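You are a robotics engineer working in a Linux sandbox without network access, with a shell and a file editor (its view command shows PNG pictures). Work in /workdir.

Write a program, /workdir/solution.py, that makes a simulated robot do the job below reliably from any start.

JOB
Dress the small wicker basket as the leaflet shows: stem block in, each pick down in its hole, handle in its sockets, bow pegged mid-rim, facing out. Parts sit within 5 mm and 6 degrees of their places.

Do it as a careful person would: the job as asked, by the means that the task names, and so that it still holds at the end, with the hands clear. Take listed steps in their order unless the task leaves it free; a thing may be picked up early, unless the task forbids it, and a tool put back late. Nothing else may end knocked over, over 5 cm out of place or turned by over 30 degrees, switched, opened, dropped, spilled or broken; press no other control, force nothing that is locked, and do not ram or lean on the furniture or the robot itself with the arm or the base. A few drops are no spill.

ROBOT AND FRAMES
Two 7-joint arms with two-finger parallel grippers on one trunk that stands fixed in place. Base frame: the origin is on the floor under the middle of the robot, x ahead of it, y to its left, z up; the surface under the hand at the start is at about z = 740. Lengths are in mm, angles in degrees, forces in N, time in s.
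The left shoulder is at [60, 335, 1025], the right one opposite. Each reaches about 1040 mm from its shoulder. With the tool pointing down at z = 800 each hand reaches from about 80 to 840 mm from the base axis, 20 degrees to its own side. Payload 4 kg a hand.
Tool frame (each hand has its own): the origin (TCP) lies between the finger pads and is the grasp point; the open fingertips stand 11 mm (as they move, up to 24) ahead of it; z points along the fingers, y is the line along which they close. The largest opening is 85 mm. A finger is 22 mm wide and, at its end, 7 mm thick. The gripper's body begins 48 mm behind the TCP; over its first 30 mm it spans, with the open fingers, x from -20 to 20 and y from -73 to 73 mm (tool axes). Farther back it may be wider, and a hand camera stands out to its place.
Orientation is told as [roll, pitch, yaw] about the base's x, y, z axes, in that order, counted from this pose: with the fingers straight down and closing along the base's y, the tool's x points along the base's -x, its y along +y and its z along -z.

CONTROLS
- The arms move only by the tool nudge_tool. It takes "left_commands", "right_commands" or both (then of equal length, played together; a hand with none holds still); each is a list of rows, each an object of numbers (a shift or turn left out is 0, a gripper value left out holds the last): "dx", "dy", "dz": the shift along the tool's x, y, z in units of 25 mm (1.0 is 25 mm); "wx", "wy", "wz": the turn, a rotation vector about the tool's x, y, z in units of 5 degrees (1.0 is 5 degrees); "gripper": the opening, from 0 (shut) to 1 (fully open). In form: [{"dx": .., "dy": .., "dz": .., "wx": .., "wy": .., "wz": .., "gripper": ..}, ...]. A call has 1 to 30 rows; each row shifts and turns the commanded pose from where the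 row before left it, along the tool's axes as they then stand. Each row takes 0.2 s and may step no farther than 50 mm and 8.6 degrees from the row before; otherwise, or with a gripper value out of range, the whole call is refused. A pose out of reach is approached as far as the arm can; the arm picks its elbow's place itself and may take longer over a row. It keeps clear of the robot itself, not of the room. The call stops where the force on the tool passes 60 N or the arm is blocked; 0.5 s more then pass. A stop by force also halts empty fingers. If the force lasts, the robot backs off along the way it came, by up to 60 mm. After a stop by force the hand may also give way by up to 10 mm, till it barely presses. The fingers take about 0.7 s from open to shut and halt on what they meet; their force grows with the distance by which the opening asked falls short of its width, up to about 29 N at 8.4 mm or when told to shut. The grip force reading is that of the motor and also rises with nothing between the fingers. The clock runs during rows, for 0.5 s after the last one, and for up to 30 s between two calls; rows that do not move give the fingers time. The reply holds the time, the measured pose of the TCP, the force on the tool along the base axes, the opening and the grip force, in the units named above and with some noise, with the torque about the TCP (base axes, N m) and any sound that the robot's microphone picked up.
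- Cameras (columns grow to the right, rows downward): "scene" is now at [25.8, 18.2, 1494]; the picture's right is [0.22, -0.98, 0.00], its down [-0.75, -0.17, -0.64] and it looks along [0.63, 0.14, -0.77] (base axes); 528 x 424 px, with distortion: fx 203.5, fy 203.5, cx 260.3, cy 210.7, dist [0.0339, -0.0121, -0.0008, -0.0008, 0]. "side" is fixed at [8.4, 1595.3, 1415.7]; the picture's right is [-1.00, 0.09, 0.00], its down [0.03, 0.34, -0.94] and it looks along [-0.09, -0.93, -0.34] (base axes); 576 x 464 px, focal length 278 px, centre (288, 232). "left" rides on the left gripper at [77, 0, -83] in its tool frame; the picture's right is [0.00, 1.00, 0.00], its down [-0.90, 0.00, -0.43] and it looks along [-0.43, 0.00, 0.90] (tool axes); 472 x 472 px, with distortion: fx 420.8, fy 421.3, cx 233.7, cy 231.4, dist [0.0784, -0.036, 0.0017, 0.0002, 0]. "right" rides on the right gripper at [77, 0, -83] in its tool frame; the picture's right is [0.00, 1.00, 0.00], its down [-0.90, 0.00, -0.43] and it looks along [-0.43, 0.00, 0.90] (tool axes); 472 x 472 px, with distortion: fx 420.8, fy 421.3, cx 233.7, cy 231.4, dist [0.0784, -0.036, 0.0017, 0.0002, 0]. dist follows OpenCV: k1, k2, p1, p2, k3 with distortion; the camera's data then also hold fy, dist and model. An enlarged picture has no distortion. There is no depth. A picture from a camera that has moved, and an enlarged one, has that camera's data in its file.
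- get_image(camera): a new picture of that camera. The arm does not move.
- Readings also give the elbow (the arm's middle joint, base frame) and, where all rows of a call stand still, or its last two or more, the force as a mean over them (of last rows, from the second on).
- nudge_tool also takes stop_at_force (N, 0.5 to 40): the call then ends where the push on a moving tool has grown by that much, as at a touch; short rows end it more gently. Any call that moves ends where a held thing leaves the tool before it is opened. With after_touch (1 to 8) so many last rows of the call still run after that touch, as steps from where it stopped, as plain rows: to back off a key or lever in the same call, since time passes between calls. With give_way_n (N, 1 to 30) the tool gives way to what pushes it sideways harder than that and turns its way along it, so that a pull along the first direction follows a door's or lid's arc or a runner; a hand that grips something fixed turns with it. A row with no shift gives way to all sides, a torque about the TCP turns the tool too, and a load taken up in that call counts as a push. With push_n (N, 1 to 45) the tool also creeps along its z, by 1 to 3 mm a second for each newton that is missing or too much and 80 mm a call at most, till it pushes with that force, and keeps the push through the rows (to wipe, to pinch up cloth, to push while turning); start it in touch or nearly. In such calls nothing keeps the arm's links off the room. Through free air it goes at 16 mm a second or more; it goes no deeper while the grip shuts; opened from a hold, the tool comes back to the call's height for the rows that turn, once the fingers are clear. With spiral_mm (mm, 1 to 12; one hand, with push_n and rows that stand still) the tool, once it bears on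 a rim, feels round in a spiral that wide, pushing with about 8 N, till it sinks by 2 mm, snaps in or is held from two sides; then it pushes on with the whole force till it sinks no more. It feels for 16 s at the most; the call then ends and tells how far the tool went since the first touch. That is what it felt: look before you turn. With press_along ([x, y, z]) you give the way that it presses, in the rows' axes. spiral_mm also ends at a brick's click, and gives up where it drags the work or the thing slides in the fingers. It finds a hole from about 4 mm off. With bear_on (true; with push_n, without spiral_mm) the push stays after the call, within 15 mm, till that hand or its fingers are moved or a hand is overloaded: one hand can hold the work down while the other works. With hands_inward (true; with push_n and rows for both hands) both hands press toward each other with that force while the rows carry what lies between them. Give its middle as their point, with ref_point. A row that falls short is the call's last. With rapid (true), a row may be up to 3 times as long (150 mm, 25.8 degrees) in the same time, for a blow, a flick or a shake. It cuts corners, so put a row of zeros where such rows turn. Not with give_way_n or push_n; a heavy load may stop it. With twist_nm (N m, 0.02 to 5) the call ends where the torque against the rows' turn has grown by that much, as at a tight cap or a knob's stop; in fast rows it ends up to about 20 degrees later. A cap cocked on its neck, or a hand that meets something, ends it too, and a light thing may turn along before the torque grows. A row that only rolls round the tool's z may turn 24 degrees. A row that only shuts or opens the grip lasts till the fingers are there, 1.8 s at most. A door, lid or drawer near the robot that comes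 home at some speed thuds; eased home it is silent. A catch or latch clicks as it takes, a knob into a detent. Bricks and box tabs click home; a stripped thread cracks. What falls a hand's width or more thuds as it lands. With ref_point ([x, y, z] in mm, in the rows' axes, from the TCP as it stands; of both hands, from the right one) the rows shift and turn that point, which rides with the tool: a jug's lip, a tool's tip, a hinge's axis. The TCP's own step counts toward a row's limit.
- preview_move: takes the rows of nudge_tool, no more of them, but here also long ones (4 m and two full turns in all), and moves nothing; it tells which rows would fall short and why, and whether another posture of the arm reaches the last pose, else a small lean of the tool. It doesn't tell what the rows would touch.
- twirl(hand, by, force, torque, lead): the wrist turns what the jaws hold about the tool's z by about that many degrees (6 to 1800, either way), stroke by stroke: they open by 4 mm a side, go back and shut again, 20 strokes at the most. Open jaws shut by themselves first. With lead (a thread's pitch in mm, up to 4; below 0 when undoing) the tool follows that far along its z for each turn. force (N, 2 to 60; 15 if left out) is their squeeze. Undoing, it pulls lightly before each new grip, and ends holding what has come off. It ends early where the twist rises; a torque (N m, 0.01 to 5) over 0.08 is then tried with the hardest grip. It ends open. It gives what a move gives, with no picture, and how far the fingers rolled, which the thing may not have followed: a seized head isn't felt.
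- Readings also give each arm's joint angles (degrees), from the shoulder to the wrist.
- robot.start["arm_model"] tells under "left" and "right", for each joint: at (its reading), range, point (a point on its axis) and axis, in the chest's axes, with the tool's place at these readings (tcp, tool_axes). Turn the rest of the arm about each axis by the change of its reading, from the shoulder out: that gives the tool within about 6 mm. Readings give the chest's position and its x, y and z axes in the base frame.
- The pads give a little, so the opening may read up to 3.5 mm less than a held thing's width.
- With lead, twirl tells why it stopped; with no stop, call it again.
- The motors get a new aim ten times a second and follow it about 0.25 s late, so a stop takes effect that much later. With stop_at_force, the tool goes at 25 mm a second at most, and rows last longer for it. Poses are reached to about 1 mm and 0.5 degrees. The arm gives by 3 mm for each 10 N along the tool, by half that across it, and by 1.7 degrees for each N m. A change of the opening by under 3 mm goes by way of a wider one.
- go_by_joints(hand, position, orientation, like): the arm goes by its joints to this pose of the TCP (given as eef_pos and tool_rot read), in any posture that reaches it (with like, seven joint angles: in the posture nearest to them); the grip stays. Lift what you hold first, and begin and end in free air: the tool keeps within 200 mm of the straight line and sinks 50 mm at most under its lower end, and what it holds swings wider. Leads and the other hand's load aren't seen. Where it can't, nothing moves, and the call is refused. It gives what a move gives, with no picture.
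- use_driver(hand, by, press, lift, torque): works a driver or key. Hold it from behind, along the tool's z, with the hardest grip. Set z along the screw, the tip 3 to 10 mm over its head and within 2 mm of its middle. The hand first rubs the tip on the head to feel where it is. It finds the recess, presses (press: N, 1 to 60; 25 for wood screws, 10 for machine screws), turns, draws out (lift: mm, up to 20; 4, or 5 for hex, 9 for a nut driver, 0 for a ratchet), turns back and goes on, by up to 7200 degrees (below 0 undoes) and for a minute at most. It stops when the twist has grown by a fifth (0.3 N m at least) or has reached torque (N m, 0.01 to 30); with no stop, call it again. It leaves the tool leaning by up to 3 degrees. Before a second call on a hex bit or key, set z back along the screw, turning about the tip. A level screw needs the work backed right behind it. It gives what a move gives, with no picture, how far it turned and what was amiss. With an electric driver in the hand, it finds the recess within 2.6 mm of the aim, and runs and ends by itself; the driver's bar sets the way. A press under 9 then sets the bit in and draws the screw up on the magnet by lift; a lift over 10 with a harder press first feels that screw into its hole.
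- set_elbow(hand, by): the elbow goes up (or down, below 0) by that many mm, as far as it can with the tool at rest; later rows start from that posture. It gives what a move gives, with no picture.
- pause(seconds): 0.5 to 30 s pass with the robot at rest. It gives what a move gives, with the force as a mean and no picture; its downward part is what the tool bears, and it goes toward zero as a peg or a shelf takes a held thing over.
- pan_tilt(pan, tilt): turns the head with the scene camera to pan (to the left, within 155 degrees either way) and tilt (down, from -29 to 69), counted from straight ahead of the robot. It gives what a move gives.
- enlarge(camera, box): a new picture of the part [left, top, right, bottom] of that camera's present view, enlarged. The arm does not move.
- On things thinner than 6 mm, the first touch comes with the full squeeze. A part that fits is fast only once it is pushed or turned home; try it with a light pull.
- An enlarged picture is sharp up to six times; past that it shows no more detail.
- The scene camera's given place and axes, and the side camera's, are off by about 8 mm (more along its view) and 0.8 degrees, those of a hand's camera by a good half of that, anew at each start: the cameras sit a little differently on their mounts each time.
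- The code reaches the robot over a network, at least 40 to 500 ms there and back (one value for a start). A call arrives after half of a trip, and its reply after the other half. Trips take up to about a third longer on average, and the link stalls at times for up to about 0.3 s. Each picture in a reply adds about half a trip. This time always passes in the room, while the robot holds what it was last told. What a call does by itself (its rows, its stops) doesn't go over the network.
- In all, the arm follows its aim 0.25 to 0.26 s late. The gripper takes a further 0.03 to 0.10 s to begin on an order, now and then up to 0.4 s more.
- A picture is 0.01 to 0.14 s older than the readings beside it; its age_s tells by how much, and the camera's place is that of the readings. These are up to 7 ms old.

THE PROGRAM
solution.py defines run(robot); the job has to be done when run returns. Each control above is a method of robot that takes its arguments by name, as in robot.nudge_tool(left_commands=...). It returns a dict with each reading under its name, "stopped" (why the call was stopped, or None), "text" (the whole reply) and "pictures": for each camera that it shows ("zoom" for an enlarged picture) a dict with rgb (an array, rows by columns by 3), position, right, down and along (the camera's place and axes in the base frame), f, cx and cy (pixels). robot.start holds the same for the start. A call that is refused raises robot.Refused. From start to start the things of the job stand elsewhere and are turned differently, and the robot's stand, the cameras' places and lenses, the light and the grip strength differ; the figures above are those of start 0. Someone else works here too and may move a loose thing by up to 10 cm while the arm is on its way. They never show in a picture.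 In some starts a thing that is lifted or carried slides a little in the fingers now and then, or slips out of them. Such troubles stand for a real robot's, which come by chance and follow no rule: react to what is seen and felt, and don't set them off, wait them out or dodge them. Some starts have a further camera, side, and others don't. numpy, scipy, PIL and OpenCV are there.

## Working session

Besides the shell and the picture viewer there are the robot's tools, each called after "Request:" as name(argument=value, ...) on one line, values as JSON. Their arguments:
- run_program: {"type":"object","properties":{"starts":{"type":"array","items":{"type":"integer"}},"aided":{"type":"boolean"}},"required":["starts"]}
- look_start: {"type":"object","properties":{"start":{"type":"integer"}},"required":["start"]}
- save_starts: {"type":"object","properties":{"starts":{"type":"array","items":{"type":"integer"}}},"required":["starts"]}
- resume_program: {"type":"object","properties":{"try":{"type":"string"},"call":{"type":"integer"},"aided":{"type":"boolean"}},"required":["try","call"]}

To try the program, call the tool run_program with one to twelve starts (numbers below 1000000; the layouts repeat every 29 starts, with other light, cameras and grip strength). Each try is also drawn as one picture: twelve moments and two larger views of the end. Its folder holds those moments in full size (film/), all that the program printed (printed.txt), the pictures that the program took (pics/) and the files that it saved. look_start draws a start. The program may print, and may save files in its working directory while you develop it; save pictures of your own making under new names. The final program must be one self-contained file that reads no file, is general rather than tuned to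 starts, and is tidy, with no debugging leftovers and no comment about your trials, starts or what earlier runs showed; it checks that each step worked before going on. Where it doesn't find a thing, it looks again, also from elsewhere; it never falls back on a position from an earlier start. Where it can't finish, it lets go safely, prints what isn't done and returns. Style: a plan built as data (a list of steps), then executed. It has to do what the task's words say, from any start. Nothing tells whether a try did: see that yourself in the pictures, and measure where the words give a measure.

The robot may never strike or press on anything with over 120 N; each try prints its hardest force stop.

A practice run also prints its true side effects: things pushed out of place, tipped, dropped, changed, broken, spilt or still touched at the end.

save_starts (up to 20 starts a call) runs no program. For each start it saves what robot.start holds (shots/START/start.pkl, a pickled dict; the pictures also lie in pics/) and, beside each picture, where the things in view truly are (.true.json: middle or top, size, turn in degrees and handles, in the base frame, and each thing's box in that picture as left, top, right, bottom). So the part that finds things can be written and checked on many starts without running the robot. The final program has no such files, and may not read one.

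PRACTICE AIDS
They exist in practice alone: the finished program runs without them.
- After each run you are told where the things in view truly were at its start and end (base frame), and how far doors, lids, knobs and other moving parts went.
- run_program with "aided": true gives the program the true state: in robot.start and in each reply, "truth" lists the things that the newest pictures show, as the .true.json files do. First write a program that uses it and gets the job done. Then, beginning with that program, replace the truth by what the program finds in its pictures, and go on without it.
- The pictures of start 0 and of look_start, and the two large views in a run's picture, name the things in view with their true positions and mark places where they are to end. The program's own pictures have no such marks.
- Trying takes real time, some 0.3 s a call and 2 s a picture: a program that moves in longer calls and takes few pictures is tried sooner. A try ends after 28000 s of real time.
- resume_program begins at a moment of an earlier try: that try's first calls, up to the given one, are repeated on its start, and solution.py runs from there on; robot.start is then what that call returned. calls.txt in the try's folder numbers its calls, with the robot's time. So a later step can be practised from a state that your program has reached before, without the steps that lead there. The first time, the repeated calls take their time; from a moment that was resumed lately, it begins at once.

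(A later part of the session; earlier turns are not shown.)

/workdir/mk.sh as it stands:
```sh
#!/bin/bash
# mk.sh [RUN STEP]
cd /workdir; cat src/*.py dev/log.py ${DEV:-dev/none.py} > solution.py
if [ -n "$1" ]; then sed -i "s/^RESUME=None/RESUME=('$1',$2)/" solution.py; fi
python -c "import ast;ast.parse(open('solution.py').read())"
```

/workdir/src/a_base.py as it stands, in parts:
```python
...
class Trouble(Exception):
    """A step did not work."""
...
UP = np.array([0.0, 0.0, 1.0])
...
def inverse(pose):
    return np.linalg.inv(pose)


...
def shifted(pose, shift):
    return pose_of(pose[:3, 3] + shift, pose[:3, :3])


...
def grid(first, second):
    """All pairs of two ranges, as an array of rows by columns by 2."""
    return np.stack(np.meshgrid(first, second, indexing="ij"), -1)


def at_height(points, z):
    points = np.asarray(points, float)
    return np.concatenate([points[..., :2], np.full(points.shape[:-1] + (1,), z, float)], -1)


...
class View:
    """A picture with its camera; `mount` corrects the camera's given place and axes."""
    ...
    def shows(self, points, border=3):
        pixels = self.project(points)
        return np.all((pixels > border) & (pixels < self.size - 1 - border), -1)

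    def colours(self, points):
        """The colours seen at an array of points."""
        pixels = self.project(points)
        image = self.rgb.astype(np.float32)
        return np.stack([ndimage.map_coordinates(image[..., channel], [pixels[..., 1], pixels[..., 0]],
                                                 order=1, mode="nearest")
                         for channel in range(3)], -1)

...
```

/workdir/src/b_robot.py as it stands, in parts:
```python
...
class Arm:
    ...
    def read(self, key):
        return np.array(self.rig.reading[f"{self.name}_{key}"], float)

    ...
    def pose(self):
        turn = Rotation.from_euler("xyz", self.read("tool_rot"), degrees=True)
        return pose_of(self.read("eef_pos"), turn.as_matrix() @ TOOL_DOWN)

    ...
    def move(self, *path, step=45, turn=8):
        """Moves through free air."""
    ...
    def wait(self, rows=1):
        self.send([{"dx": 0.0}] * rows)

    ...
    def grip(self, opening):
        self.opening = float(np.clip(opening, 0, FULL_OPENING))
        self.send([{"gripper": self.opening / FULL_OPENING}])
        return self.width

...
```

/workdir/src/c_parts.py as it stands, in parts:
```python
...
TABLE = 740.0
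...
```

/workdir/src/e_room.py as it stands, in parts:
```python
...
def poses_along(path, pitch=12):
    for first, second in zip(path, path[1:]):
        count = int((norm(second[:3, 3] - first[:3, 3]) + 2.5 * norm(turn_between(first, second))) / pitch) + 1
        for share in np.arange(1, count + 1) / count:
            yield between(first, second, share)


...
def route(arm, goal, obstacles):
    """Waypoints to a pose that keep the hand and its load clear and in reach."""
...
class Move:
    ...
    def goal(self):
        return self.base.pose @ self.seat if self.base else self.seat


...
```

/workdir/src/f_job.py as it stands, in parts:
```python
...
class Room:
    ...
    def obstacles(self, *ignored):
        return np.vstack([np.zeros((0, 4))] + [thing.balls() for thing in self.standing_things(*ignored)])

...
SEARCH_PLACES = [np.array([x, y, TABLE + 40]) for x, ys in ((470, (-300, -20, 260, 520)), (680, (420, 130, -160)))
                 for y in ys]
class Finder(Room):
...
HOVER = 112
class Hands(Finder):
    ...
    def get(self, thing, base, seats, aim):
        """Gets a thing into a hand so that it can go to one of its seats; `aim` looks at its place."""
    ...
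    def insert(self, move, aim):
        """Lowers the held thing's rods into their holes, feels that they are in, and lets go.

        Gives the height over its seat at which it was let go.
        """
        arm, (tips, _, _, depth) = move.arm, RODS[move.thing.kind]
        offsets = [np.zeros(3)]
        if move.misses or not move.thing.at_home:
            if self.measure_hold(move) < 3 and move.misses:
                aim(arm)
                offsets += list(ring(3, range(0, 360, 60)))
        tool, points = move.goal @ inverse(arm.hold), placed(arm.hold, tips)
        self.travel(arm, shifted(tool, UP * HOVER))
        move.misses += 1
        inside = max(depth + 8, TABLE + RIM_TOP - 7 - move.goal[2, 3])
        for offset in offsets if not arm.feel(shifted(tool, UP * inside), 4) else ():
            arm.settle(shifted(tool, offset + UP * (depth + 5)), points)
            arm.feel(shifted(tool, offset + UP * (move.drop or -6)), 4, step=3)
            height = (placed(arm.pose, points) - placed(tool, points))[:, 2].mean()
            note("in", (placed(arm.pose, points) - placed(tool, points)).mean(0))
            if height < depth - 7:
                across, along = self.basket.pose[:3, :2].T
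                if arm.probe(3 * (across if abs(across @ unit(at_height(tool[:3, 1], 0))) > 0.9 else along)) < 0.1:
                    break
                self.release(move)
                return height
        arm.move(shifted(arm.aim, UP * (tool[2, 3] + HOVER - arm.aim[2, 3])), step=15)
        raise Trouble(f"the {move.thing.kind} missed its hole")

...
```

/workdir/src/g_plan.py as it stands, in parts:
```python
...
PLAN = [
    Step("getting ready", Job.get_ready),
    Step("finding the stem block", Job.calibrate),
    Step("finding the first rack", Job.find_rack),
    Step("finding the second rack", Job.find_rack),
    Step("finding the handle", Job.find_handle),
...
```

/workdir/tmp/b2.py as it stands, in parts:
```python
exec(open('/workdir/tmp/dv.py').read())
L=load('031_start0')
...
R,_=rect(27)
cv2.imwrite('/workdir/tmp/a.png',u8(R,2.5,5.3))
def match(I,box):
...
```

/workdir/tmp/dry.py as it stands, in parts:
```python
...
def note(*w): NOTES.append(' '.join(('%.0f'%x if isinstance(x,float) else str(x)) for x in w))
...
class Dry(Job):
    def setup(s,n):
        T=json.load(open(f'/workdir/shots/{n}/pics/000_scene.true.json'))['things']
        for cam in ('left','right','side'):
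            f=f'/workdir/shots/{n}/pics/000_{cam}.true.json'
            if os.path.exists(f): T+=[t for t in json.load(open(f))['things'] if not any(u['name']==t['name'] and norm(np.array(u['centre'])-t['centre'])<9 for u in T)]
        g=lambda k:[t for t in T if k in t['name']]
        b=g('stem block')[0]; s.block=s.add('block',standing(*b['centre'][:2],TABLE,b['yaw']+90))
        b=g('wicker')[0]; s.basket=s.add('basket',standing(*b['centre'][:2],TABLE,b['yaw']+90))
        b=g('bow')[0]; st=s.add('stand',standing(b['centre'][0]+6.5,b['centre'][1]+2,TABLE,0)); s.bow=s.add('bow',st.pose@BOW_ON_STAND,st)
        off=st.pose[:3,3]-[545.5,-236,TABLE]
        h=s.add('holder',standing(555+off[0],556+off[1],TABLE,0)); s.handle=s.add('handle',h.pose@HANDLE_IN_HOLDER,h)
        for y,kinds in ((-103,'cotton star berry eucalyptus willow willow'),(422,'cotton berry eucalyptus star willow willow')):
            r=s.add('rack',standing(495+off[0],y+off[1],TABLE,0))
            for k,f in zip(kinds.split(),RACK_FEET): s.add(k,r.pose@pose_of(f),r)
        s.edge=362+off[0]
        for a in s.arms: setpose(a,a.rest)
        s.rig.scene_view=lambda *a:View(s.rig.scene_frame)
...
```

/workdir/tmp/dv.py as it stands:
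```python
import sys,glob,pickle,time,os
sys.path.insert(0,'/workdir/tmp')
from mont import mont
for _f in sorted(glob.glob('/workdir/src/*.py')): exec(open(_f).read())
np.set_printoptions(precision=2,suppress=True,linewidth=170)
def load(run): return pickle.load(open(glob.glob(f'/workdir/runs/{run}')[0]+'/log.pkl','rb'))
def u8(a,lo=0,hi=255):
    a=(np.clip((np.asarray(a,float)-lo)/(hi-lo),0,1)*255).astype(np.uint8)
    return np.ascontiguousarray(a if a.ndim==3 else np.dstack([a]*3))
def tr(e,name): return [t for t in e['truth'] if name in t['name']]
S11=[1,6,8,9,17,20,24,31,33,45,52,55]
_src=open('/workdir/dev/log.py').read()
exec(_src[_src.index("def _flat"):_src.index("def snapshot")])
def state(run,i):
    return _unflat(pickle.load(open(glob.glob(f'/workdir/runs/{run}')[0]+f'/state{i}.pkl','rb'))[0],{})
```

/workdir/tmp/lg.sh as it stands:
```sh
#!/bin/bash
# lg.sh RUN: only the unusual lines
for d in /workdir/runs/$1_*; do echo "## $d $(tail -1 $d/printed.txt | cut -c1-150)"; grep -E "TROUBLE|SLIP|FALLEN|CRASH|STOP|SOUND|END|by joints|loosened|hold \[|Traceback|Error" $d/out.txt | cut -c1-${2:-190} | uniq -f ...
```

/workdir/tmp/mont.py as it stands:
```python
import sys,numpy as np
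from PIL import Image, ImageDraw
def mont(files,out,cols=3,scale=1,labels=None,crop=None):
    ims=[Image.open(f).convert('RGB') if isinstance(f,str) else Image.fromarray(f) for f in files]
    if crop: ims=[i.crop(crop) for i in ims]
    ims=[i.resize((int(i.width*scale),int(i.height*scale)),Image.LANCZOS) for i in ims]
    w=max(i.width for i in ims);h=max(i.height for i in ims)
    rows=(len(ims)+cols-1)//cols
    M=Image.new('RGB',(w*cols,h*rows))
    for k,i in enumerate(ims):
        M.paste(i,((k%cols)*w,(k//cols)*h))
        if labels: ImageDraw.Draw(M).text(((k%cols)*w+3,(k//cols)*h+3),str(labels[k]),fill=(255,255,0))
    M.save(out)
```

```bash
cd /workdir; tmp/lg.sh 032; grep -E "poke|hook|seated" runs/032*/out.txt | cut -c1-150
```

```text
## /workdir/runs/032_start19 Not done: cotton pick in hole 8
 484 TROUBLE the cotton missed its hole
 498 SOUND heard thud, thud
 498 SLIP stopped in row 8 (left hand): the held thing left the tool; the commanded pose is now the measured one 0.10 [420.3 191.7 917.7] [419.2 197.3 770.2]
 498 TROUBLE the cotton left the fingers
 501 SOUND heard thud
 577 by joints right [ -92.3  -11.7 -122.8   85.7   -4.2   63.6  -13.4]
 604 by joints right [121.2  -3.   28.2 122.2  57.7  67.1 -99.3]
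 683 FALLEN cotton from [419.2 197.3 770.2] [([264.0, 640.0, 9.0], 85, 87.0)] est False pics 42
 683 TROUBLE the cotton is not to be seen
 695 by joints left [-149.7   -9.4 -172.2   95.8    9.6   51.7  -25. ]
 785 by joints right [109.8  -2.9  17.  122.   57.1  66.9 -99.1]
 869 FALLEN cotton from [419.2 197.3 770.2] [([264.0, 640.0, 9.0], 85, 87.0)] est False pics 73
 869 TROUBLE the cotton is not to be seen
 877 by joints left [-115.1  -14.5 -128.2   94.3   -6.6   52.2  -11.3]
 969 by joints right [110.3  -3.   17.2 122.   57.3  67.1 -99.6]
1054 FALLEN cotton from [419.2 197.3 770.2] [([264.0, 640.0, 9.0], 85, 87.0)] est False pics 104
1054 TROUBLE the cotton is not to be seen
1066 by joints left [-146.9   -9.6 -168.8   95.4    8.3   51.9  -24.2]
1155 by joints right [107.4  -2.7  14.8 121.9  57.2  66.8 -99.2]
1238 FALLEN cotton from [419.2 197.3 770.2] [([264.0, 640.0, 9.0], 85, 87.0)] est False pics 135
1238 TROUBLE the cotton is not to be seen
1247 by joints left [-115.9  -14.4 -129.    94.7   -6.6   51.8  -11.3]
1334 by joints right [110.3  -2.8  17.7 122.2  57.4  66.5 -99.2]
1422 FALLEN cotton from [419.2 197.3 770.2] [([264.0, 640.0, 9.0], 85, 87.0)] est False pics 166
1422 TROUBLE the cotton is not to be seen
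1434 by joints left [-114.6  -16.1 -135.3  101.8   -3.1   43.1  -20. ]
1468 TROUBLE the cotton missed its hole
1483 hold [[-0.9 -2.2  1.9]] 0.06
1614 SOUND heard thud
1614 SLIP stopped in row 12 (left hand): the held thing left the tool; the commanded pose is now the measured one 0.10 [ 528.6  140.9 1034.4] [530.5 140.4 868. ]
## /workdir/runs/032_start22 The basket is dressed.
 200 TROUBLE the willow missed its hole
 212 hold [[-14.9 -24.7   5.5]] 0.99
 220 hold [[ 0.6 -2.1 -1. ]] 0.10
 351 by joints right [-131.4   12.1 -108.8   90.6    7.8   84.1   22.8]
 759 END [('berr', 2), ('boll', 2), ('star', 2), ('boll', 2), ('berr', 2), ('euca', 2), ('leaf', 2), ('leaf', 2), ('leaf', 2), ('leaf', 2), ('euca', 2), ('ging', 6)]
## /workdir/runs/032_start35 The basket is dressed.
 335 TROUBLE the willow missed its hole
 347 hold [[ 4.9  1.6 -1. ]] 0.06
 483 by joints right [-98.6  -5.4 -53.8  91.2 -11.3  85.   45.1]
 716 TROUBLE the handle missed its hole
 742 hold [[ 0.5  0.6 -0.1] [ 0.5  0.4 -1.4]] 0.14
 842 END [('berr', 2), ('star', 2), ('star', 2), ('boll', 2), ('berr', 2), ('euca', 2), ('leaf', 2), ('leaf', 2), ('leaf', 2), ('leaf', 2), ('euca', 2), ('ging', 6)]
## /workdir/runs/032_start49 The basket is dressed.
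 506 TROUBLE the star missed its hole
 518 hold [[-0.5  0.9  1.5]] 0.13
 687 END [('berr', 2), ('boll', 2), ('boll', 2), ('berr', 2), ('euca', 2), ('leaf', 2), ('leaf', 2), ('leaf', 2), ('leaf', 2), ('euca', 2), ('ging', 6)]
runs/032_start19/out.txt: 136 hook [-0.1 -0.6  0.2]
runs/032_start19/out.txt: 198 seated 0.30
runs/032_start19/out.txt:1972 poke False -3.06 [-2.4  0.7  0.8]
runs/032_start22/out.txt: 122 hook [-0.5  0.2  0.1]
runs/032_start22/out.txt: 168 seated 0.70
runs/032_start22/out.txt: 752 poke False -2.96 [-2.9  0.3  0.6]
runs/032_start35/out.txt: 230 seated 1.07
runs/032_start35/out.txt: 834 poke False -3.21 [-2.8 -0.5  1.3]
runs/032_start49/out.txt: 140 seated 0.65
runs/032_start49/out.txt: 680 poke False -2.49 [-2.2  1.8 -0.3]
```

```bash
cd /workdir && grep -H "SLIP" runs/*/out.txt | cut -c1-60,130-260 | head -40; echo; sed -n '/cotton pick in hole 8/,/SLIP/p' runs/032_start19/out.txt | head -20 | cut -c1-200; sed -n '/star pick in hole 10/,/star pick in hole 9/p' runs/032_start19/out.txt | cut -c1-200; grep -h "hold \[" runs/02[89]*/out.txt runs/03*/out.txt | cut -c1-100
```

```text
runs/021_start0/out.txt: 551 SLIP the berry left the fingers
runs/021_start20/out.txt: 470 SLIP the cotton left the finge
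runs/021_start20/out.txt: 603 SLIP the berry left the finger
runs/021_start8/out.txt: 227 SLIP the willow left the finger
runs/028_start35/out.txt: 649 SLIP stopped in row 1 (left haured one 0.30 [524.1 163.5 922.2] [527.6 174.6 773.7]
runs/032_start19/out.txt: 498 SLIP stopped in row 8 (left haured one 0.10 [420.3 191.7 917.7] [419.2 197.3 770.2]
runs/032_start19/out.txt:1614 SLIP stopped in row 12 (left hsured one 0.10 [ 528.6  140.9 1034.4] [530.5 140.4 868. ]

 453 == 14 cotton pick in hole 8 call 249 pic 39
 460 basket [552.3 152.2 740. ] -2.28 0.75
 460 hole 7 6 [-0.6 -0.9  0. ]
 460 take cotton left az -10.00 tilt 10.00 at 132.00 drop 0 base block
 472 gripped False 14.80 [0.7 0.5 0.5]
 482 in [ 1.  -0.2 34.1]
 484 TROUBLE the cotton missed its hole
 498 SOUND heard thud, thud
 498 SLIP stopped in row 8 (left hand): the held thing left the tool; the commanded pose is now the measured one 0.10 [420.3 191.7 917.7] [419.2 197.3 770.2]
1592 == 19 star pick in hole 10 call 895 pic 203
1597 basket [552.3 151.5 740. ] -2.29 0.73
1597 hole 9 3 [-0.  -0.2  0. ]
1597 take star left az 0.00 tilt 10.00 at 151.00 drop 3 base block
1609 gripped False 37.80 [-0.5  0.6  2.4]
1614 SOUND heard thud
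1614 SLIP stopped in row 12 (left hand): the held thing left the tool; the commanded pose is now the measured one 0.10 [ 528.6  140.9 1034.4] [530.5 140.4 868. ]
1614 TROUBLE the star left the fingers
1619 basket [552.2 151.9 740. ] -2.29 0.95
1642 is_at [0.]
1642 is_at [0. 0. 0. 0. 0.]
1642 likeness 0.72
1670 found star 0.86 (array([384.7, 128. , 744.4]), np.float64(90.72197884468709))
1670 is_at [0.]
1670 is_at [0. 0. 0. 0. 0. 0.]
1670 FALLEN star from [530.5 140.4 868. ] [([398.0, 126.0, 745.0], 91, 79.0)] est (array([398.8, 125.2, 744.6]), 91) pics 204
1670 by joints left [  85.5   14.6   -3.9  131.9   53.7   60.4 -142.2]
1691 basket [552.8 151.8 740. ] -2.15 0.72
1691 hole 9 3 [0.  0.2 0. ]
1691 take star right az 0.00 tilt 50.00 at 105.00 drop 0 base block
1705 gripped False 3.50 [-0.1 -0.5  0.1]
1710 load -0.10
1730 sightings 3
1730 hold [[1.9 0.6 1. ]] 0.18
1744 in [0.7 0.6 1.6]
1747 probe [ 4.9 -3.1]
1750 TROUBLE the star missed its hole
1768 sightings 3
1768 hold [[-0.3 -0.   0.3]] 0.07
1774 basket [552.5 152.1 740. ] -2.13 0.66
1774 hole 9 2 None
1789 in [0.2 0.1 2.1]
1792 probe [11.  -9.3]
1796 == 20 star pick in hole 9 call 1001 pic 223
 595 hold [[-0.1  0.7 -0.3]] 0.08
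 399 hold [[-1.3 -1.6 -0.6]] 0.06
 803 hold [[-1.2  0.4  1.9]] 0.10
1118 hold [[-0.7  0.3  1.4] [-0.7 -0.4  0.8]] 0.37
 259 hold [[-2.   1.9  0.6]] 0.09
 423 hold [[-1.4 -6.  -8.1]] 0.61
 458 hold [[20.1 11.7  8.4]] 0.52
 489 hold [[ 9.2 -1.3  6.7]] 0.59
 867 hold [[ 2.5  9.3  2.5] [ 2.6 10.5 -4.2]] 1.81
 909 hold [[-1.9  2.9  2.8] [-1.9  3.4  4.5]] 0.19
 224 hold [[-22.9 -29.9   9.7]] 2.09
 232 hold [[ 3.3 -3.6 -2.1]] 0.11
 627 hold [[-0.3 -0.4  1.4]] 0.09
1483 hold [[-0.9 -2.2  1.9]] 0.06
1730 hold [[1.9 0.6 1. ]] 0.18
1768 hold [[-0.3 -0.   0.3]] 0.07
 212 hold [[-14.9 -24.7   5.5]] 0.99
 220 hold [[ 0.6 -2.1 -1. ]] 0.10
 347 hold [[ 4.9  1.6 -1. ]] 0.06
 742 hold [[ 0.5  0.6 -0.1] [ 0.5  0.4 -1.4]] 0.14
 518 hold [[-0.5  0.9  1.5]] 0.13
```

View /workdir/runs/032_start19/film.png

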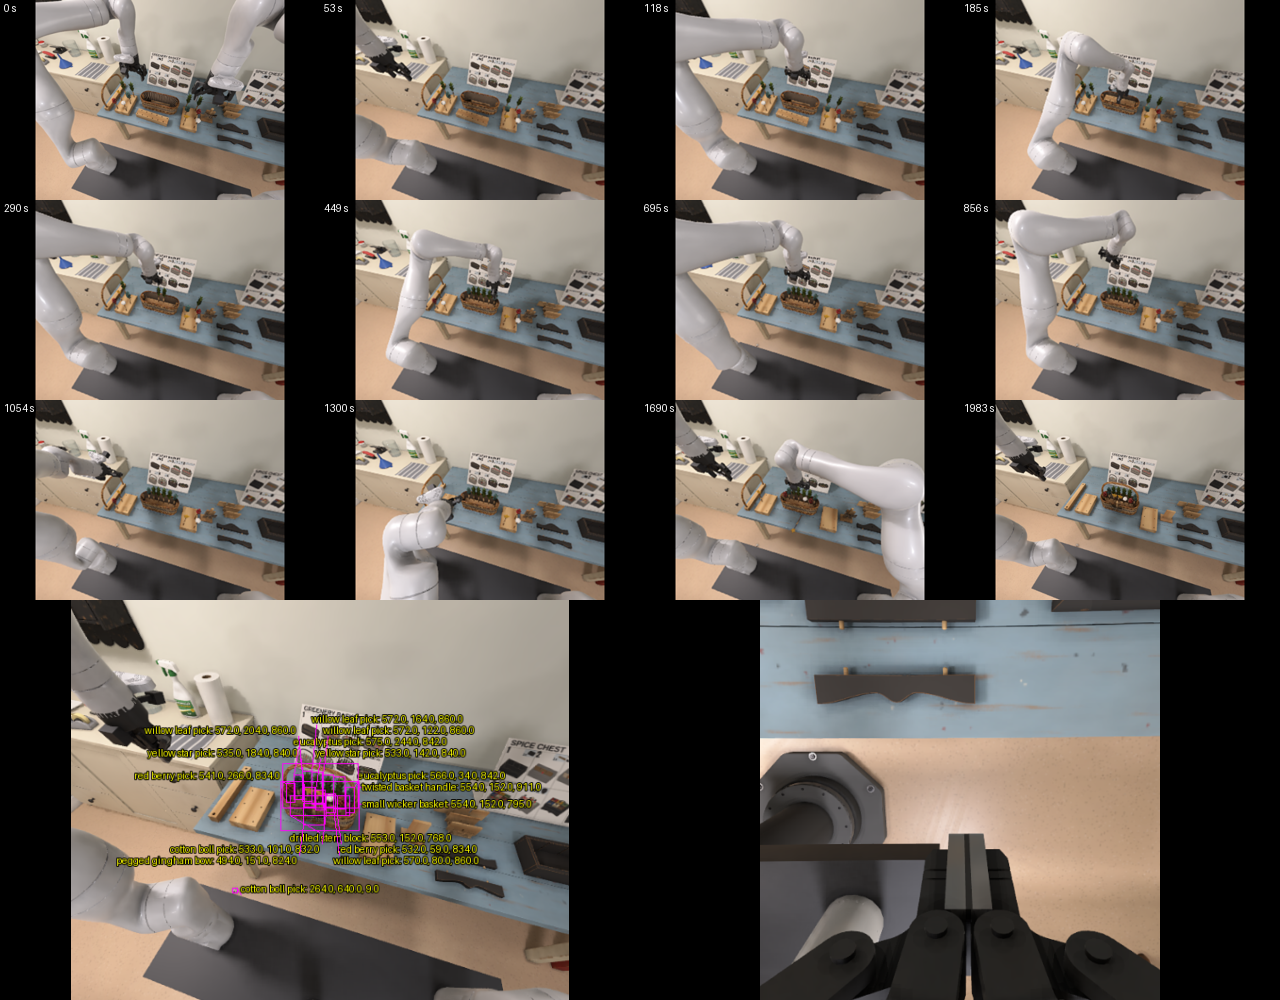

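```bash
cd /workdir && python - <<'E'
import glob,re,collections
D=collections.defaultdict(list)
for f in sorted(glob.glob('runs/028*/out.txt')+glob.glob('runs/032*/out.txt')+glob.glob('runs/027*/out.txt')):
    L=open(f).read().split('\n'); k=None
    for i,l in enumerate(L):
        w=l.split()
        if len(w)>2 and w[1]=='take': k=(w[2],w[7],w[9])
        if len(w)>2 and w[1]=='gripped' and k:
            try: D[k[0]].append(f"{float(w[3]):.0f}{'*' if any('TROUBLE' in x for x in L[i+1:i+4]) else ''}({f.split('start')[1][:2]})" if float(w[3])<{'cotton':29,'berry':28,'willow':33,'eucalyptus':29,'star':35}.get(k[0],0) else f"{float(w[3]):.0f}{'*' if any('TROUBLE' in x for x in L[i+1:i+4]) else ''}")
            except ValueError: pass
for k,v in D.items(): print(k,' '.join(v))
E
grep -n -A3 "take cotton" runs/028_start35/out.txt | head -20; grep -h -B1 -A1 "gripped cotton" runs/021_start20/out.txt runs/021_start0/out.txt | head -20
```

```text
block 56 56 56 56 56 56 56 56 56 56 56
willow 39 40 38 40 36 39 37 38 40 56* 40 37 56* 39 41 40 38* 40 41 40* 39 38 39 37 36 37 40 37 39 37 40 40* 39 38 39 36 39 38* 38 39 38 40 39
eucalyptus 31 32 31* 31 32 52* 31 32 32 31 31 31 32 31 31 31 31 31 31 33 32
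cotton 16(23) 15(23) 49* 26(35) 15*(37) 15(37) 15(46) 16(46) 49* 16(51) 15(51) 16(53) 16(53) 15*(19) 15*(19) 15(22) 15(22) 15(35) 15(35) 15(49) 15(49)
berry 28(23) 30* 29 30 28 30 28*(51) 29 28(53) 29 27(19) 29 28 29 28 30 28(49) 30
star 38 38 38 38 38 38 54* 38 38 38 38 38* 4(19) 38 38 38 38 38 38* 38
handle 14 14* 14* 13 14 14 14 14* 14
bow 16 17 17 17 17 17 17 17 17
86: 464 take cotton left az -10.00 tilt 10.00 at 132.00 drop 0 base block
87- 472 gripped True 49.00 [ 0.4 -0.2  0.6]
88- 474 TROUBLE the fingers did not get the cotton
89- 478 basket [662.8 145.1 740. ] 4.14 0.90
--
101: 598 take cotton left az 225.00 tilt 10.00 at 132.00 drop 0 base block
102- 610 gripped False 25.70 [ 2.6 -1.   3.8]
103- 613 route loosened
104- 613 route loosened
 458 hole 7 6 [-0.1  0.2  0. ]
 469 gripped cotton 22.40 8.7 [0.4 0.6 0.1]
 470 STOP nudge_tool stopped in row 5 (left hand): the held thing left the tool; the commanded pose is now the measured one
--
 482 hole 10 6 [-0.6  0.4  0. ]
 491 gripped cotton 21.10 8.1 [0.1 0.1 2.2]
 505 hold 3 [[ 1.  -0.9  3.3]] [-0.8 -1.9 -0. ] 0.25
--
 431 hole 7 6 [-1.4 -0.2  0. ]
 440 gripped cotton 22.40 4.5 [-0.5  0.9  1.5]
 454 hold 3 [[ 0.4 -0.1  1.4]] [-0.7 -0.3 -0. ] 0.17
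--
 483 hole 10 4 [-1.3  0.3  0. ]
 492 gripped cotton 22.50 4.2 [0.9 0.8 2.2]
 507 hold 3 [[-0.2  0.4  0.9]] [-0.3 -0.2  0. ] 0.09
```

```bash
cd /workdir && cat > tmp/b3.py <<'E'
exec(open('/workdir/tmp/dv.py').read())
import json
ims=[]
for run in ('032_start19','032_start35','028_start37','032_start22'):
    L=load(run); S=[e for e in L if e['cam']=='scene'][:3]
    th=L[-1]['things']; r=np.array([p[:2,3] for k,p,l in th if k=='rack']); off=r.mean(0)-[495,159.5]
    P=at_height(grid(np.arange(1050,250,-2.)+off[0],np.arange(800,-700,-2.)+off[1]),TABLE)
    out=np.zeros(P.shape)
    for e in S:
        v=View(e['pic'],L[-1]['mount']['left'][1]); m=v.shows(P); out[m]=v.colours(P)[m]
    im=u8(out)
    for x in range(300,1050,100): cv2.line(im,(0,(1050-x)//2),(12,(1050-x)//2),(255,0,0)); cv2.putText(im,str(x),(14,(1050-x)//2+4),0,0.4,(255,0,0))
    for y in range(-600,800,100): cv2.line(im,((800-y)//2,0),((800-y)//2,8),(255,0,0)); cv2.putText(im,str(y),((800-y)//2-12,20),0,0.35,(255,0,0))
    ims.append(im); print(run,off)
mont(ims,'/workdir/tmp/a.png',2,1.25)
o=[]
for n in range(29):
    T=json.load(open(f'/workdir/shots/{n}/pics/000_scene.true.json'))['things']
    b=[t for t in T if 'bow' in t['name']][0]['centre']; k=[t for t in T if 'wicker' in t['name']][0]['centre']
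    o.append((n,int(b[0]-539),int(b[1]+238),int(k[0]-b[0]+539)))
print(o)
E
python tmp/b3.py
```

```text
032_start19 [-0.04  0.27]
032_start35 [99.21  0.65]
028_start37 [150.27 -50.19]
032_start22 [ 49.85 -49.57]
[(0, 0, 0, 623), (1, 50, -50, 605), (2, 0, -100, 601), (3, 0, 0, 634), (4, 0, 0, 616), (5, 0, 0, 595), (6, 100, 0, 566), (7, 0, 0, 601), (8, 150, -50, 583), (9, 0, -100, 549), (10, 0, 0, 616), (11, 0, 0, 619), (12, 0, 0, 611), (13, 50, -50, 608), (14, -50, -50, 619), (15, 0, 0, 606), (16, 0, 0, 614), (17, 100, 0, 623), (18, 0, 0, 606), (19, 0, 0, 556), (20, 0, 0, 611), (21, 100, 0, 561), (22, 50, -50, 584), (23, 0, -100, 558), (24, -100, -100, 635), (25, 0, 0, 581), (26, 100, 0, 607), (27, 0, -100, 569), (28, 0, 0, 600)]
```

View /workdir/tmp/a.png

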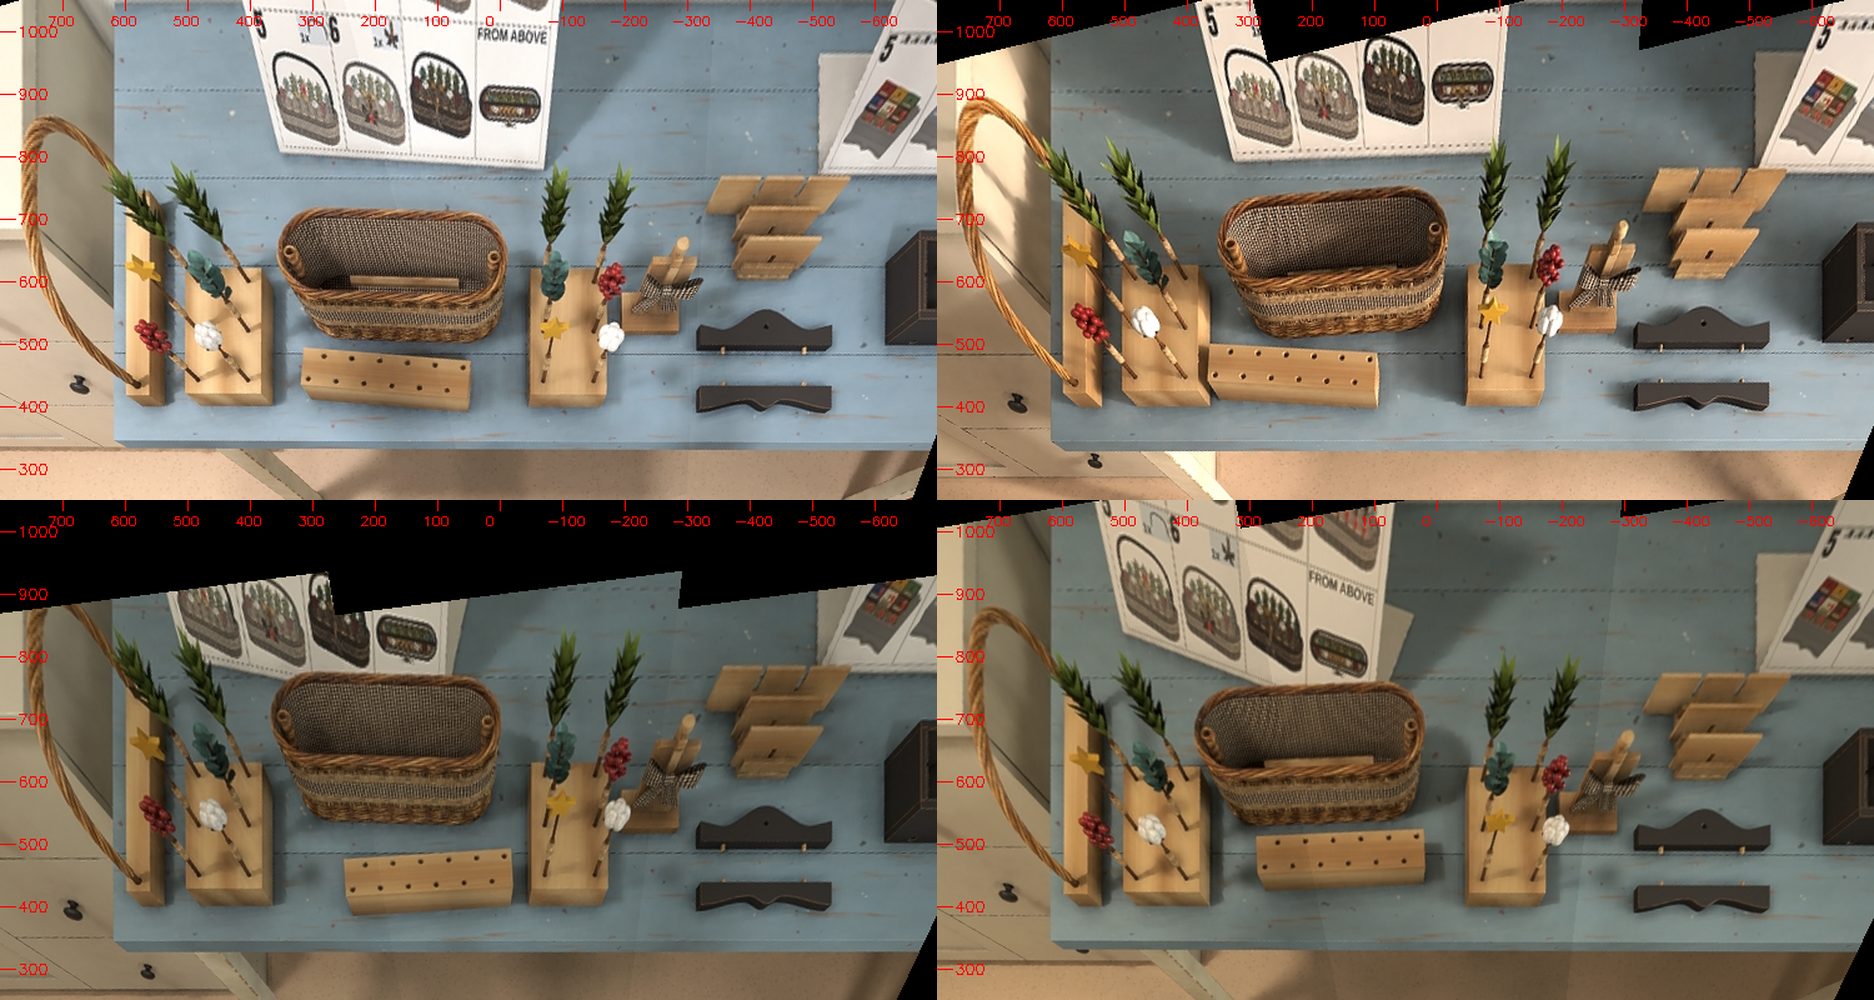

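```bash
cd /workdir && python - <<'E'
import glob,re,numpy as np
v=[]
for f in sorted(glob.glob('runs/028*/out.txt')+glob.glob('runs/032*/out.txt')):
    L=open(f).read().split('\n'); k=None
    for i,l in enumerate(L):
        w=l.split()
        if len(w)>2 and w[1]=='take': k=w[2]
        if len(w)>2 and w[1]=='probe':
            a=[float(x) for x in re.findall(r'-?\d+\.?\d*',l.split('probe')[1])]; h=float(re.findall(r'-?\d+\.?\d*',L[i-1].split('in')[1])[2])
            v.append((round(abs(a[0]-a[1])),k[:3],round(h)))
print(sorted(v)[:40]); print(len(v),np.percentile([x[0] for x in v],[10,50,90]))
E
cat > dev/e19.py <<'E'

# drops every pick once, on purpose, at a random point of its carry
import random
RNG=random.Random(); DROPPED=[]
TIME_LIMIT=3300; SEARCH_PLACES=SEARCH_PLACES[1:2]
PLAN[:]=PLAN[:-3]
_co=carry_out
def carry_out(job,name,action,arguments=(),attempts=5): return _co(job,name,action,arguments,attempts)
_insert=Hands.insert
def _ins(self,move,aim):
    if move.thing not in DROPPED:
        DROPPED.append(move.thing)
        arm=move.arm; tool=move.goal@inverse(arm.hold)
        a=list(poses_along([arm.aim]+route(arm,shifted(tool,UP*HOVER),self.obstacles())))
        b=[shifted(tool,UP*h+np.r_[RNG.gauss(0,2),RNG.gauss(0,2),0]) for h in range(HOVER,42,-7)]
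        k=RNG.randrange(len(a)) if RNG.random()<0.55 else len(a)+RNG.randrange(len(b))
        poses=a+b; note('DROP',k,len(a),len(poses))
        arm.move(*(poses[:k+1][::-2][::-1]),step=30)
        thing,arm.held=arm.held,None; thing.pose,thing.lost=arm.pose@arm.hold,True
        arm.grip(move.pinch.width+8); arm.wait(4)
        raise Trouble('dropped on purpose')
    return _insert(self,move,aim)
Hands.insert=_ins
_ff2=Finder.find_fallen; FAILS={}
def _find2(self,thing,*places):
    if FAILS.get(id(thing),0)>=1 or FAILS.get(('n',id(thing)),0)>=4: raise Trouble('given up')
    FAILS[('n',id(thing))]=FAILS.get(('n',id(thing)),0)+1
    try: _ff2(self,thing,*places)
    except Trouble:
        FAILS[id(thing)]=1; raise
Finder.find_fallen=_find2
_cm=Hands.choose_move
def _choose(self,thing,*a):
    try: return _cm(self,thing,*a)
    except Trouble:
        FAILS[id(thing)]=1; raise
Hands.choose_move=_choose
E
DEV=dev/e19.py ./mk.sh
```

```text
[(0, 'han', -4), (1, 'wil', 23), (2, 'han', -2), (8, 'sta', 2), (14, 'han', -1), (16, 'han', -2), (16, 'wil', 2), (18, 'cot', 1), (19, 'cot', 1), (19, 'cot', 1), (19, 'euc', 1), (20, 'sta', 2), (22, 'cot', 3), (22, 'wil', 1), (23, 'cot', 1), (23, 'wil', 1), (24, 'ber', 3), (25, 'cot', 1), (25, 'euc', 1), (25, 'wil', 1), (26, 'ber', 1), (26, 'ber', 1), (26, 'cot', 1), (26, 'euc', 1), (28, 'ber', 2), (28, 'euc', 1), (28, 'sta', 6), (29, 'cot', 1), (29, 'han', -2), (29, 'wil', 1), (30, 'ber', 2), (30, 'cot', 1), (30, 'euc', 1), (30, 'wil', 1), (31, 'ber', 1), (31, 'ber', 2), (31, 'ber', 2), (31, 'euc', 1), (31, 'wil', 1), (31, 'wil', 1)]
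127 [22.  35.  48.4]
```

```bash
cd /workdir && sed -i 's/if arm.probe(3 \* (across if abs(across @ unit(at_height(tool\[:3, 1\], 0))) > 0.9 else along)) < 0.1:/if arm.probe(3.5 * (across if abs(across @ unit(at_height(tool[:3, 1], 0))) > 0.9 else along)) < 0.08:/' src/f_job.py && grep -n "arm.probe" src/f_job.py && DEV=dev/e19.py ./mk.sh
```

```text
493:                if arm.probe(3.5 * (across if abs(across @ unit(at_height(tool[:3, 1], 0))) > 0.9 else along)) < 0.08:
```

Request:
run_program(starts=[58,30], aided=true)

```text
start 58: the program ran to its end; ended at 2520 s after 1593 calls; force stops 0; side effects: berry pick on the floor; picture: runs/033_start58/film.png
truly, at the start (base frame, mm): small wicker basket middle [623.0, 144.0, 795.0], turned -87.0 degrees; drilled stem block middle [488.0, 193.0, 762.0], turned -90.0 degrees; red berry pick middle [495.0, -141.0, 827.0], turned -90.0 degrees; cotton boll pick middle [420.0, 383.0, 825.0], turned -90.0 degrees; yellow star pick middle [421.0, -64.0, 833.0], turned -90.0 degrees; yellow star pick middle [496.0, 460.0, 833.0], turned -90.0 degrees; cotton boll pick middle [420.0, -141.0, 825.0], turned -90.0 degrees; red berry pick middle [421.0, 459.0, 827.0], turned -90.0 degrees; eucalyptus pick middle [494.0, 383.0, 835.0], turned -90.0 degrees; willow leaf pick middle [569.0, -64.0, 853.0], turned -90.0 degrees; willow leaf pick middle [569.0, 460.0, 853.0], turned -90.0 degrees; willow leaf pick middle [569.0, -140.0, 853.0], turned -90.0 degrees; willow leaf pick middle [569.0, 385.0, 853.0], turned -90.0 degrees; eucalyptus pick middle [494.0, -65.0, 835.0], turned -90.0 degrees; twisted basket handle middle [555.0, 558.0, 849.0], turned 0.0 degrees; pegged gingham bow middle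 [539.0, -238.0, 826.0], turned -90.0 degrees
truly, at the end (base frame, mm): small wicker basket middle [624.0, 144.0, 795.0], turned -87.0 degrees; drilled stem block middle [624.0, 143.0, 768.0], turned -87.0 degrees; red berry pick middle [363.0, 196.0, 10.0], turned 101.0 degrees; cotton boll pick middle [429.0, 131.0, 751.0], turned -166.0 degrees; yellow star pick middle [442.0, 107.0, 761.0], turned -137.0 degrees; yellow star pick middle [640.0, 150.0, 802.0], turned 179.0 degrees; cotton boll pick middle [591.0, 123.0, 801.0], turned -177.0 degrees; red berry pick middle [450.0, 139.0, 759.0], turned 46.0 degrees; eucalyptus pick middle [510.0, 96.0, 757.0], turned -21.0 degrees; willow leaf pick middle [548.0, 59.0, 754.0], turned 174.0 degrees; willow leaf pick middle [626.0, 130.0, 804.0], turned -163.0 degrees; willow leaf pick middle [646.0, 114.0, 860.0], turned -100.0 degrees; willow leaf pick middle [526.0, 145.0, 753.0], turned 26.0 degrees; eucalyptus pick middle [645.0, 29.0, 842.0], turned -107.0 degrees; twisted basket handle middle [555.0, 558.0, 849.0], turned 0.0 degrees; pegged gingham bow middle [539.0, -238.0, 826.0], turned -90.0 degrees
w pick in hole 5: the willow cannot be shown to the head camera
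willow pick in hole 5: the willow cannot be shown to the head camera
willow pick in hole 5: the willow cannot be shown to the head camera
eucalyptus pick in hole 1: dropped on purpose
eucalyptus pick in hole 1: the fingers did not get the eucalyptus
eucalyptus pick in hole 1: the eucalyptus cannot be shown to the head camera
eucalyptus pick in hole 1: the eucalyptus cannot be shown to the head camera
eucalyptus pick in hole 1: the eucalyptus cannot be shown to the head camera
eucalyptus pick in hole 6: dropped on purpose
cotton pick in hole 8: dropped on purpose
cotton pick in hole 8: the cotton cannot be shown to the head camera
cotton pick in hole 8: the cotton cannot be shown to the head camera
cotton pick in hole 8: the cotton cannot be shown to the head camera
cotton pick in hole 8: the cotton cannot be shown to the head camera
cotton pick in hole 11: dropped on purpose
cotton pick in hole 11: the fingers did not get the cotton
cotton pick in hole 11: the fingers did not get the cotton
cotton pick in hole 11: the fingers did not get the cotton
cotton pick in hole 11: the fingers did not get the cotton
berry pick in hole 7: dropped on purpose
berry pick in hole 7: the berry cannot be shown to the head camera
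berry pick in hole 7: the berry cannot be shown to the head camera
berry pick in hole 7: the berry cannot be shown to the head camera
berry pick in hole 7: the berry cannot be shown to the head camera
berry pick in hole 12: dropped on purpose
berry pick in hole 12: the held berry cannot be measured
berry pick in hole 12: the held berry cannot be measured
berry pick in hole 12: the held berry cannot be measured
berry pick in hole 12: the held berry cannot be measured
star pick in hole 10: dropped on purpose
star pick in hole 10: the fingers did not get the star
star pick in hole 10: the fingers did not get the star
star pick in hole 10: the fingers did not get the star
star pick in hole 10: given up
star pick in hole 9: dropped on purpose
star pick in hole 9: the fingers did not get the star
star pick in hole 9: the fingers did not get the star
star pick in hole 9: the fingers did not get the star
star pick in hole 9: the fingers did not get the star
Not done: willow pick in hole 3; willow pick in hole 2; willow pick in hole 5; eucalyptus pick in hole 1; cotton pick in hole 8; cotton pick in hole 11; berry pick in hole 7; berry pick in hole 12; star pick in hole 10; star pick in hole 9

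start 30: the program ran to its end; ended at 2982 s after 1526 calls; force stops 0; side effects: none; picture: runs/033_start30/film.png
truly, at the start (base frame, mm): small wicker basket middle [655.0, 114.0, 795.0], turned -90.0 degrees; drilled stem block middle [486.0, 92.0, 762.0], turned -72.0 degrees; red berry pick middle [545.0, -191.0, 827.0], turned -90.0 degrees; cotton boll pick middle [470.0, 333.0, 825.0], turned -90.0 degrees; yellow star pick middle [471.0, -114.0, 833.0], turned -90.0 degrees; yellow star pick middle [546.0, 410.0, 833.0], turned -90.0 degrees; cotton boll pick middle [470.0, -191.0, 825.0], turned -90.0 degrees; red berry pick middle [471.0, 409.0, 827.0], turned -90.0 degrees; eucalyptus pick middle [544.0, 333.0, 835.0], turned -90.0 degrees; willow leaf pick middle [619.0, -114.0, 853.0], turned -90.0 degrees; willow leaf pick middle [619.0, 410.0, 853.0], turned -90.0 degrees; willow leaf pick middle [619.0, -190.0, 853.0], turned -90.0 degrees; willow leaf pick middle [619.0, 335.0, 853.0], turned -90.0 degrees; eucalyptus pick middle [544.0, -115.0, 835.0], turned -90.0 degrees; twisted basket handle middle [605.0, 508.0, 849.0], turned 0.0 degrees; pegged gingham bow middle [589.0, -288.0, 826.0], turned -90.0 degrees
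truly, at the end (base frame, mm): small wicker basket middle [656.0, 113.0, 795.0], turned -91.0 degrees; drilled stem block middle [656.0, 114.0, 768.0], turned -91.0 degrees; red berry pick middle [505.0, 148.0, 782.0], turned 82.0 degrees; cotton boll pick middle [638.0, 326.0, 795.0], turned 141.0 degrees; yellow star pick middle [643.0, 6.0, 826.0], turned -109.0 degrees; yellow star pick middle [507.0, 19.0, 745.0], turned -129.0 degrees; cotton boll pick middle [620.0, 49.0, 779.0], turned -137.0 degrees; red berry pick middle [473.0, 283.0, 750.0], turned -84.0 degrees; eucalyptus pick middle [674.0, -3.0, 842.0], turned -52.0 degrees; willow leaf pick middle [397.0, 134.0, 743.0], turned 95.0 degrees; willow leaf pick middle [541.0, 260.0, 754.0], turned -73.0 degrees; willow leaf pick middle [523.0, 193.0, 759.0], turned 165.0 degrees; willow leaf pick middle [690.0, 140.0, 795.0], turned 13.0 degrees; eucalyptus pick middle [777.0, -57.0, 752.0], turned -117.0 degrees; twisted basket handle middle [605.0, 508.0, 849.0], turned 0.0 degrees; pegged gingham bow middle [589.0, -288.0, 826.0], turned -90.0 degrees
pick in hole 2: dropped on purpose
willow pick in hole 2: no way to take the willow and set it down
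willow pick in hole 2: given up
willow pick in hole 2: given up
willow pick in hole 2: given up
willow pick in hole 5: dropped on purpose
willow pick in hole 5: no way to take the willow and set it down
willow pick in hole 5: given up
willow pick in hole 5: given up
willow pick in hole 5: given up
eucalyptus pick in hole 1: dropped on purpose
eucalyptus pick in hole 1: the left hand has no room to turn
eucalyptus pick in hole 1: the held eucalyptus cannot be measured
eucalyptus pick in hole 1: the held eucalyptus cannot be measured
eucalyptus pick in hole 1: the held eucalyptus cannot be measured
eucalyptus pick in hole 6: dropped on purpose
eucalyptus pick in hole 6: the eucalyptus missed its hole
cotton pick in hole 8: dropped on purpose
cotton pick in hole 8: the cotton is not to be seen
cotton pick in hole 8: given up
cotton pick in hole 8: given up
cotton pick in hole 8: given up
cotton pick in hole 11: dropped on purpose
cotton pick in hole 11: no way to take the cotton and set it down
cotton pick in hole 11: given up
cotton pick in hole 11: given up
cotton pick in hole 11: given up
berry pick in hole 7: dropped on purpose
berry pick in hole 7: the fingers did not get the berry
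berry pick in hole 7: the fingers did not get the berry
berry pick in hole 7: the fingers did not get the berry
berry pick in hole 7: the fingers did not get the berry
berry pick in hole 12: dropped on purpose
berry pick in hole 12: the fingers did not get the berry
berry pick in hole 12: the fingers did not get the berry
berry pick in hole 12: the fingers did not get the berry
berry pick in hole 12: the held berry cannot be measured
star pick in hole 10: dropped on purpose
star pick in hole 10: no way to take the star and set it down
star pick in hole 10: given up
star pick in hole 10: given up
star pick in hole 10: given up
star pick in hole 9: dropped on purpose
star pick in hole 9: the star cannot be shown to the head camera
star pick in hole 9: the star cannot be shown to the head camera
star pick in hole 9: the star cannot be shown to the head camera
star pick in hole 9: the star cannot be shown to the head camera
Not done: willow pick in hole 3; willow pick in hole 4; willow pick in hole 2; willow pick in hole 5; eucalyptus pick in hole 1; cotton pick in hole 8; cotton pick in hole 11; berry pick in hole 7; berry pick in hole 12; star pick in hole 10; star pick in hole 9
```

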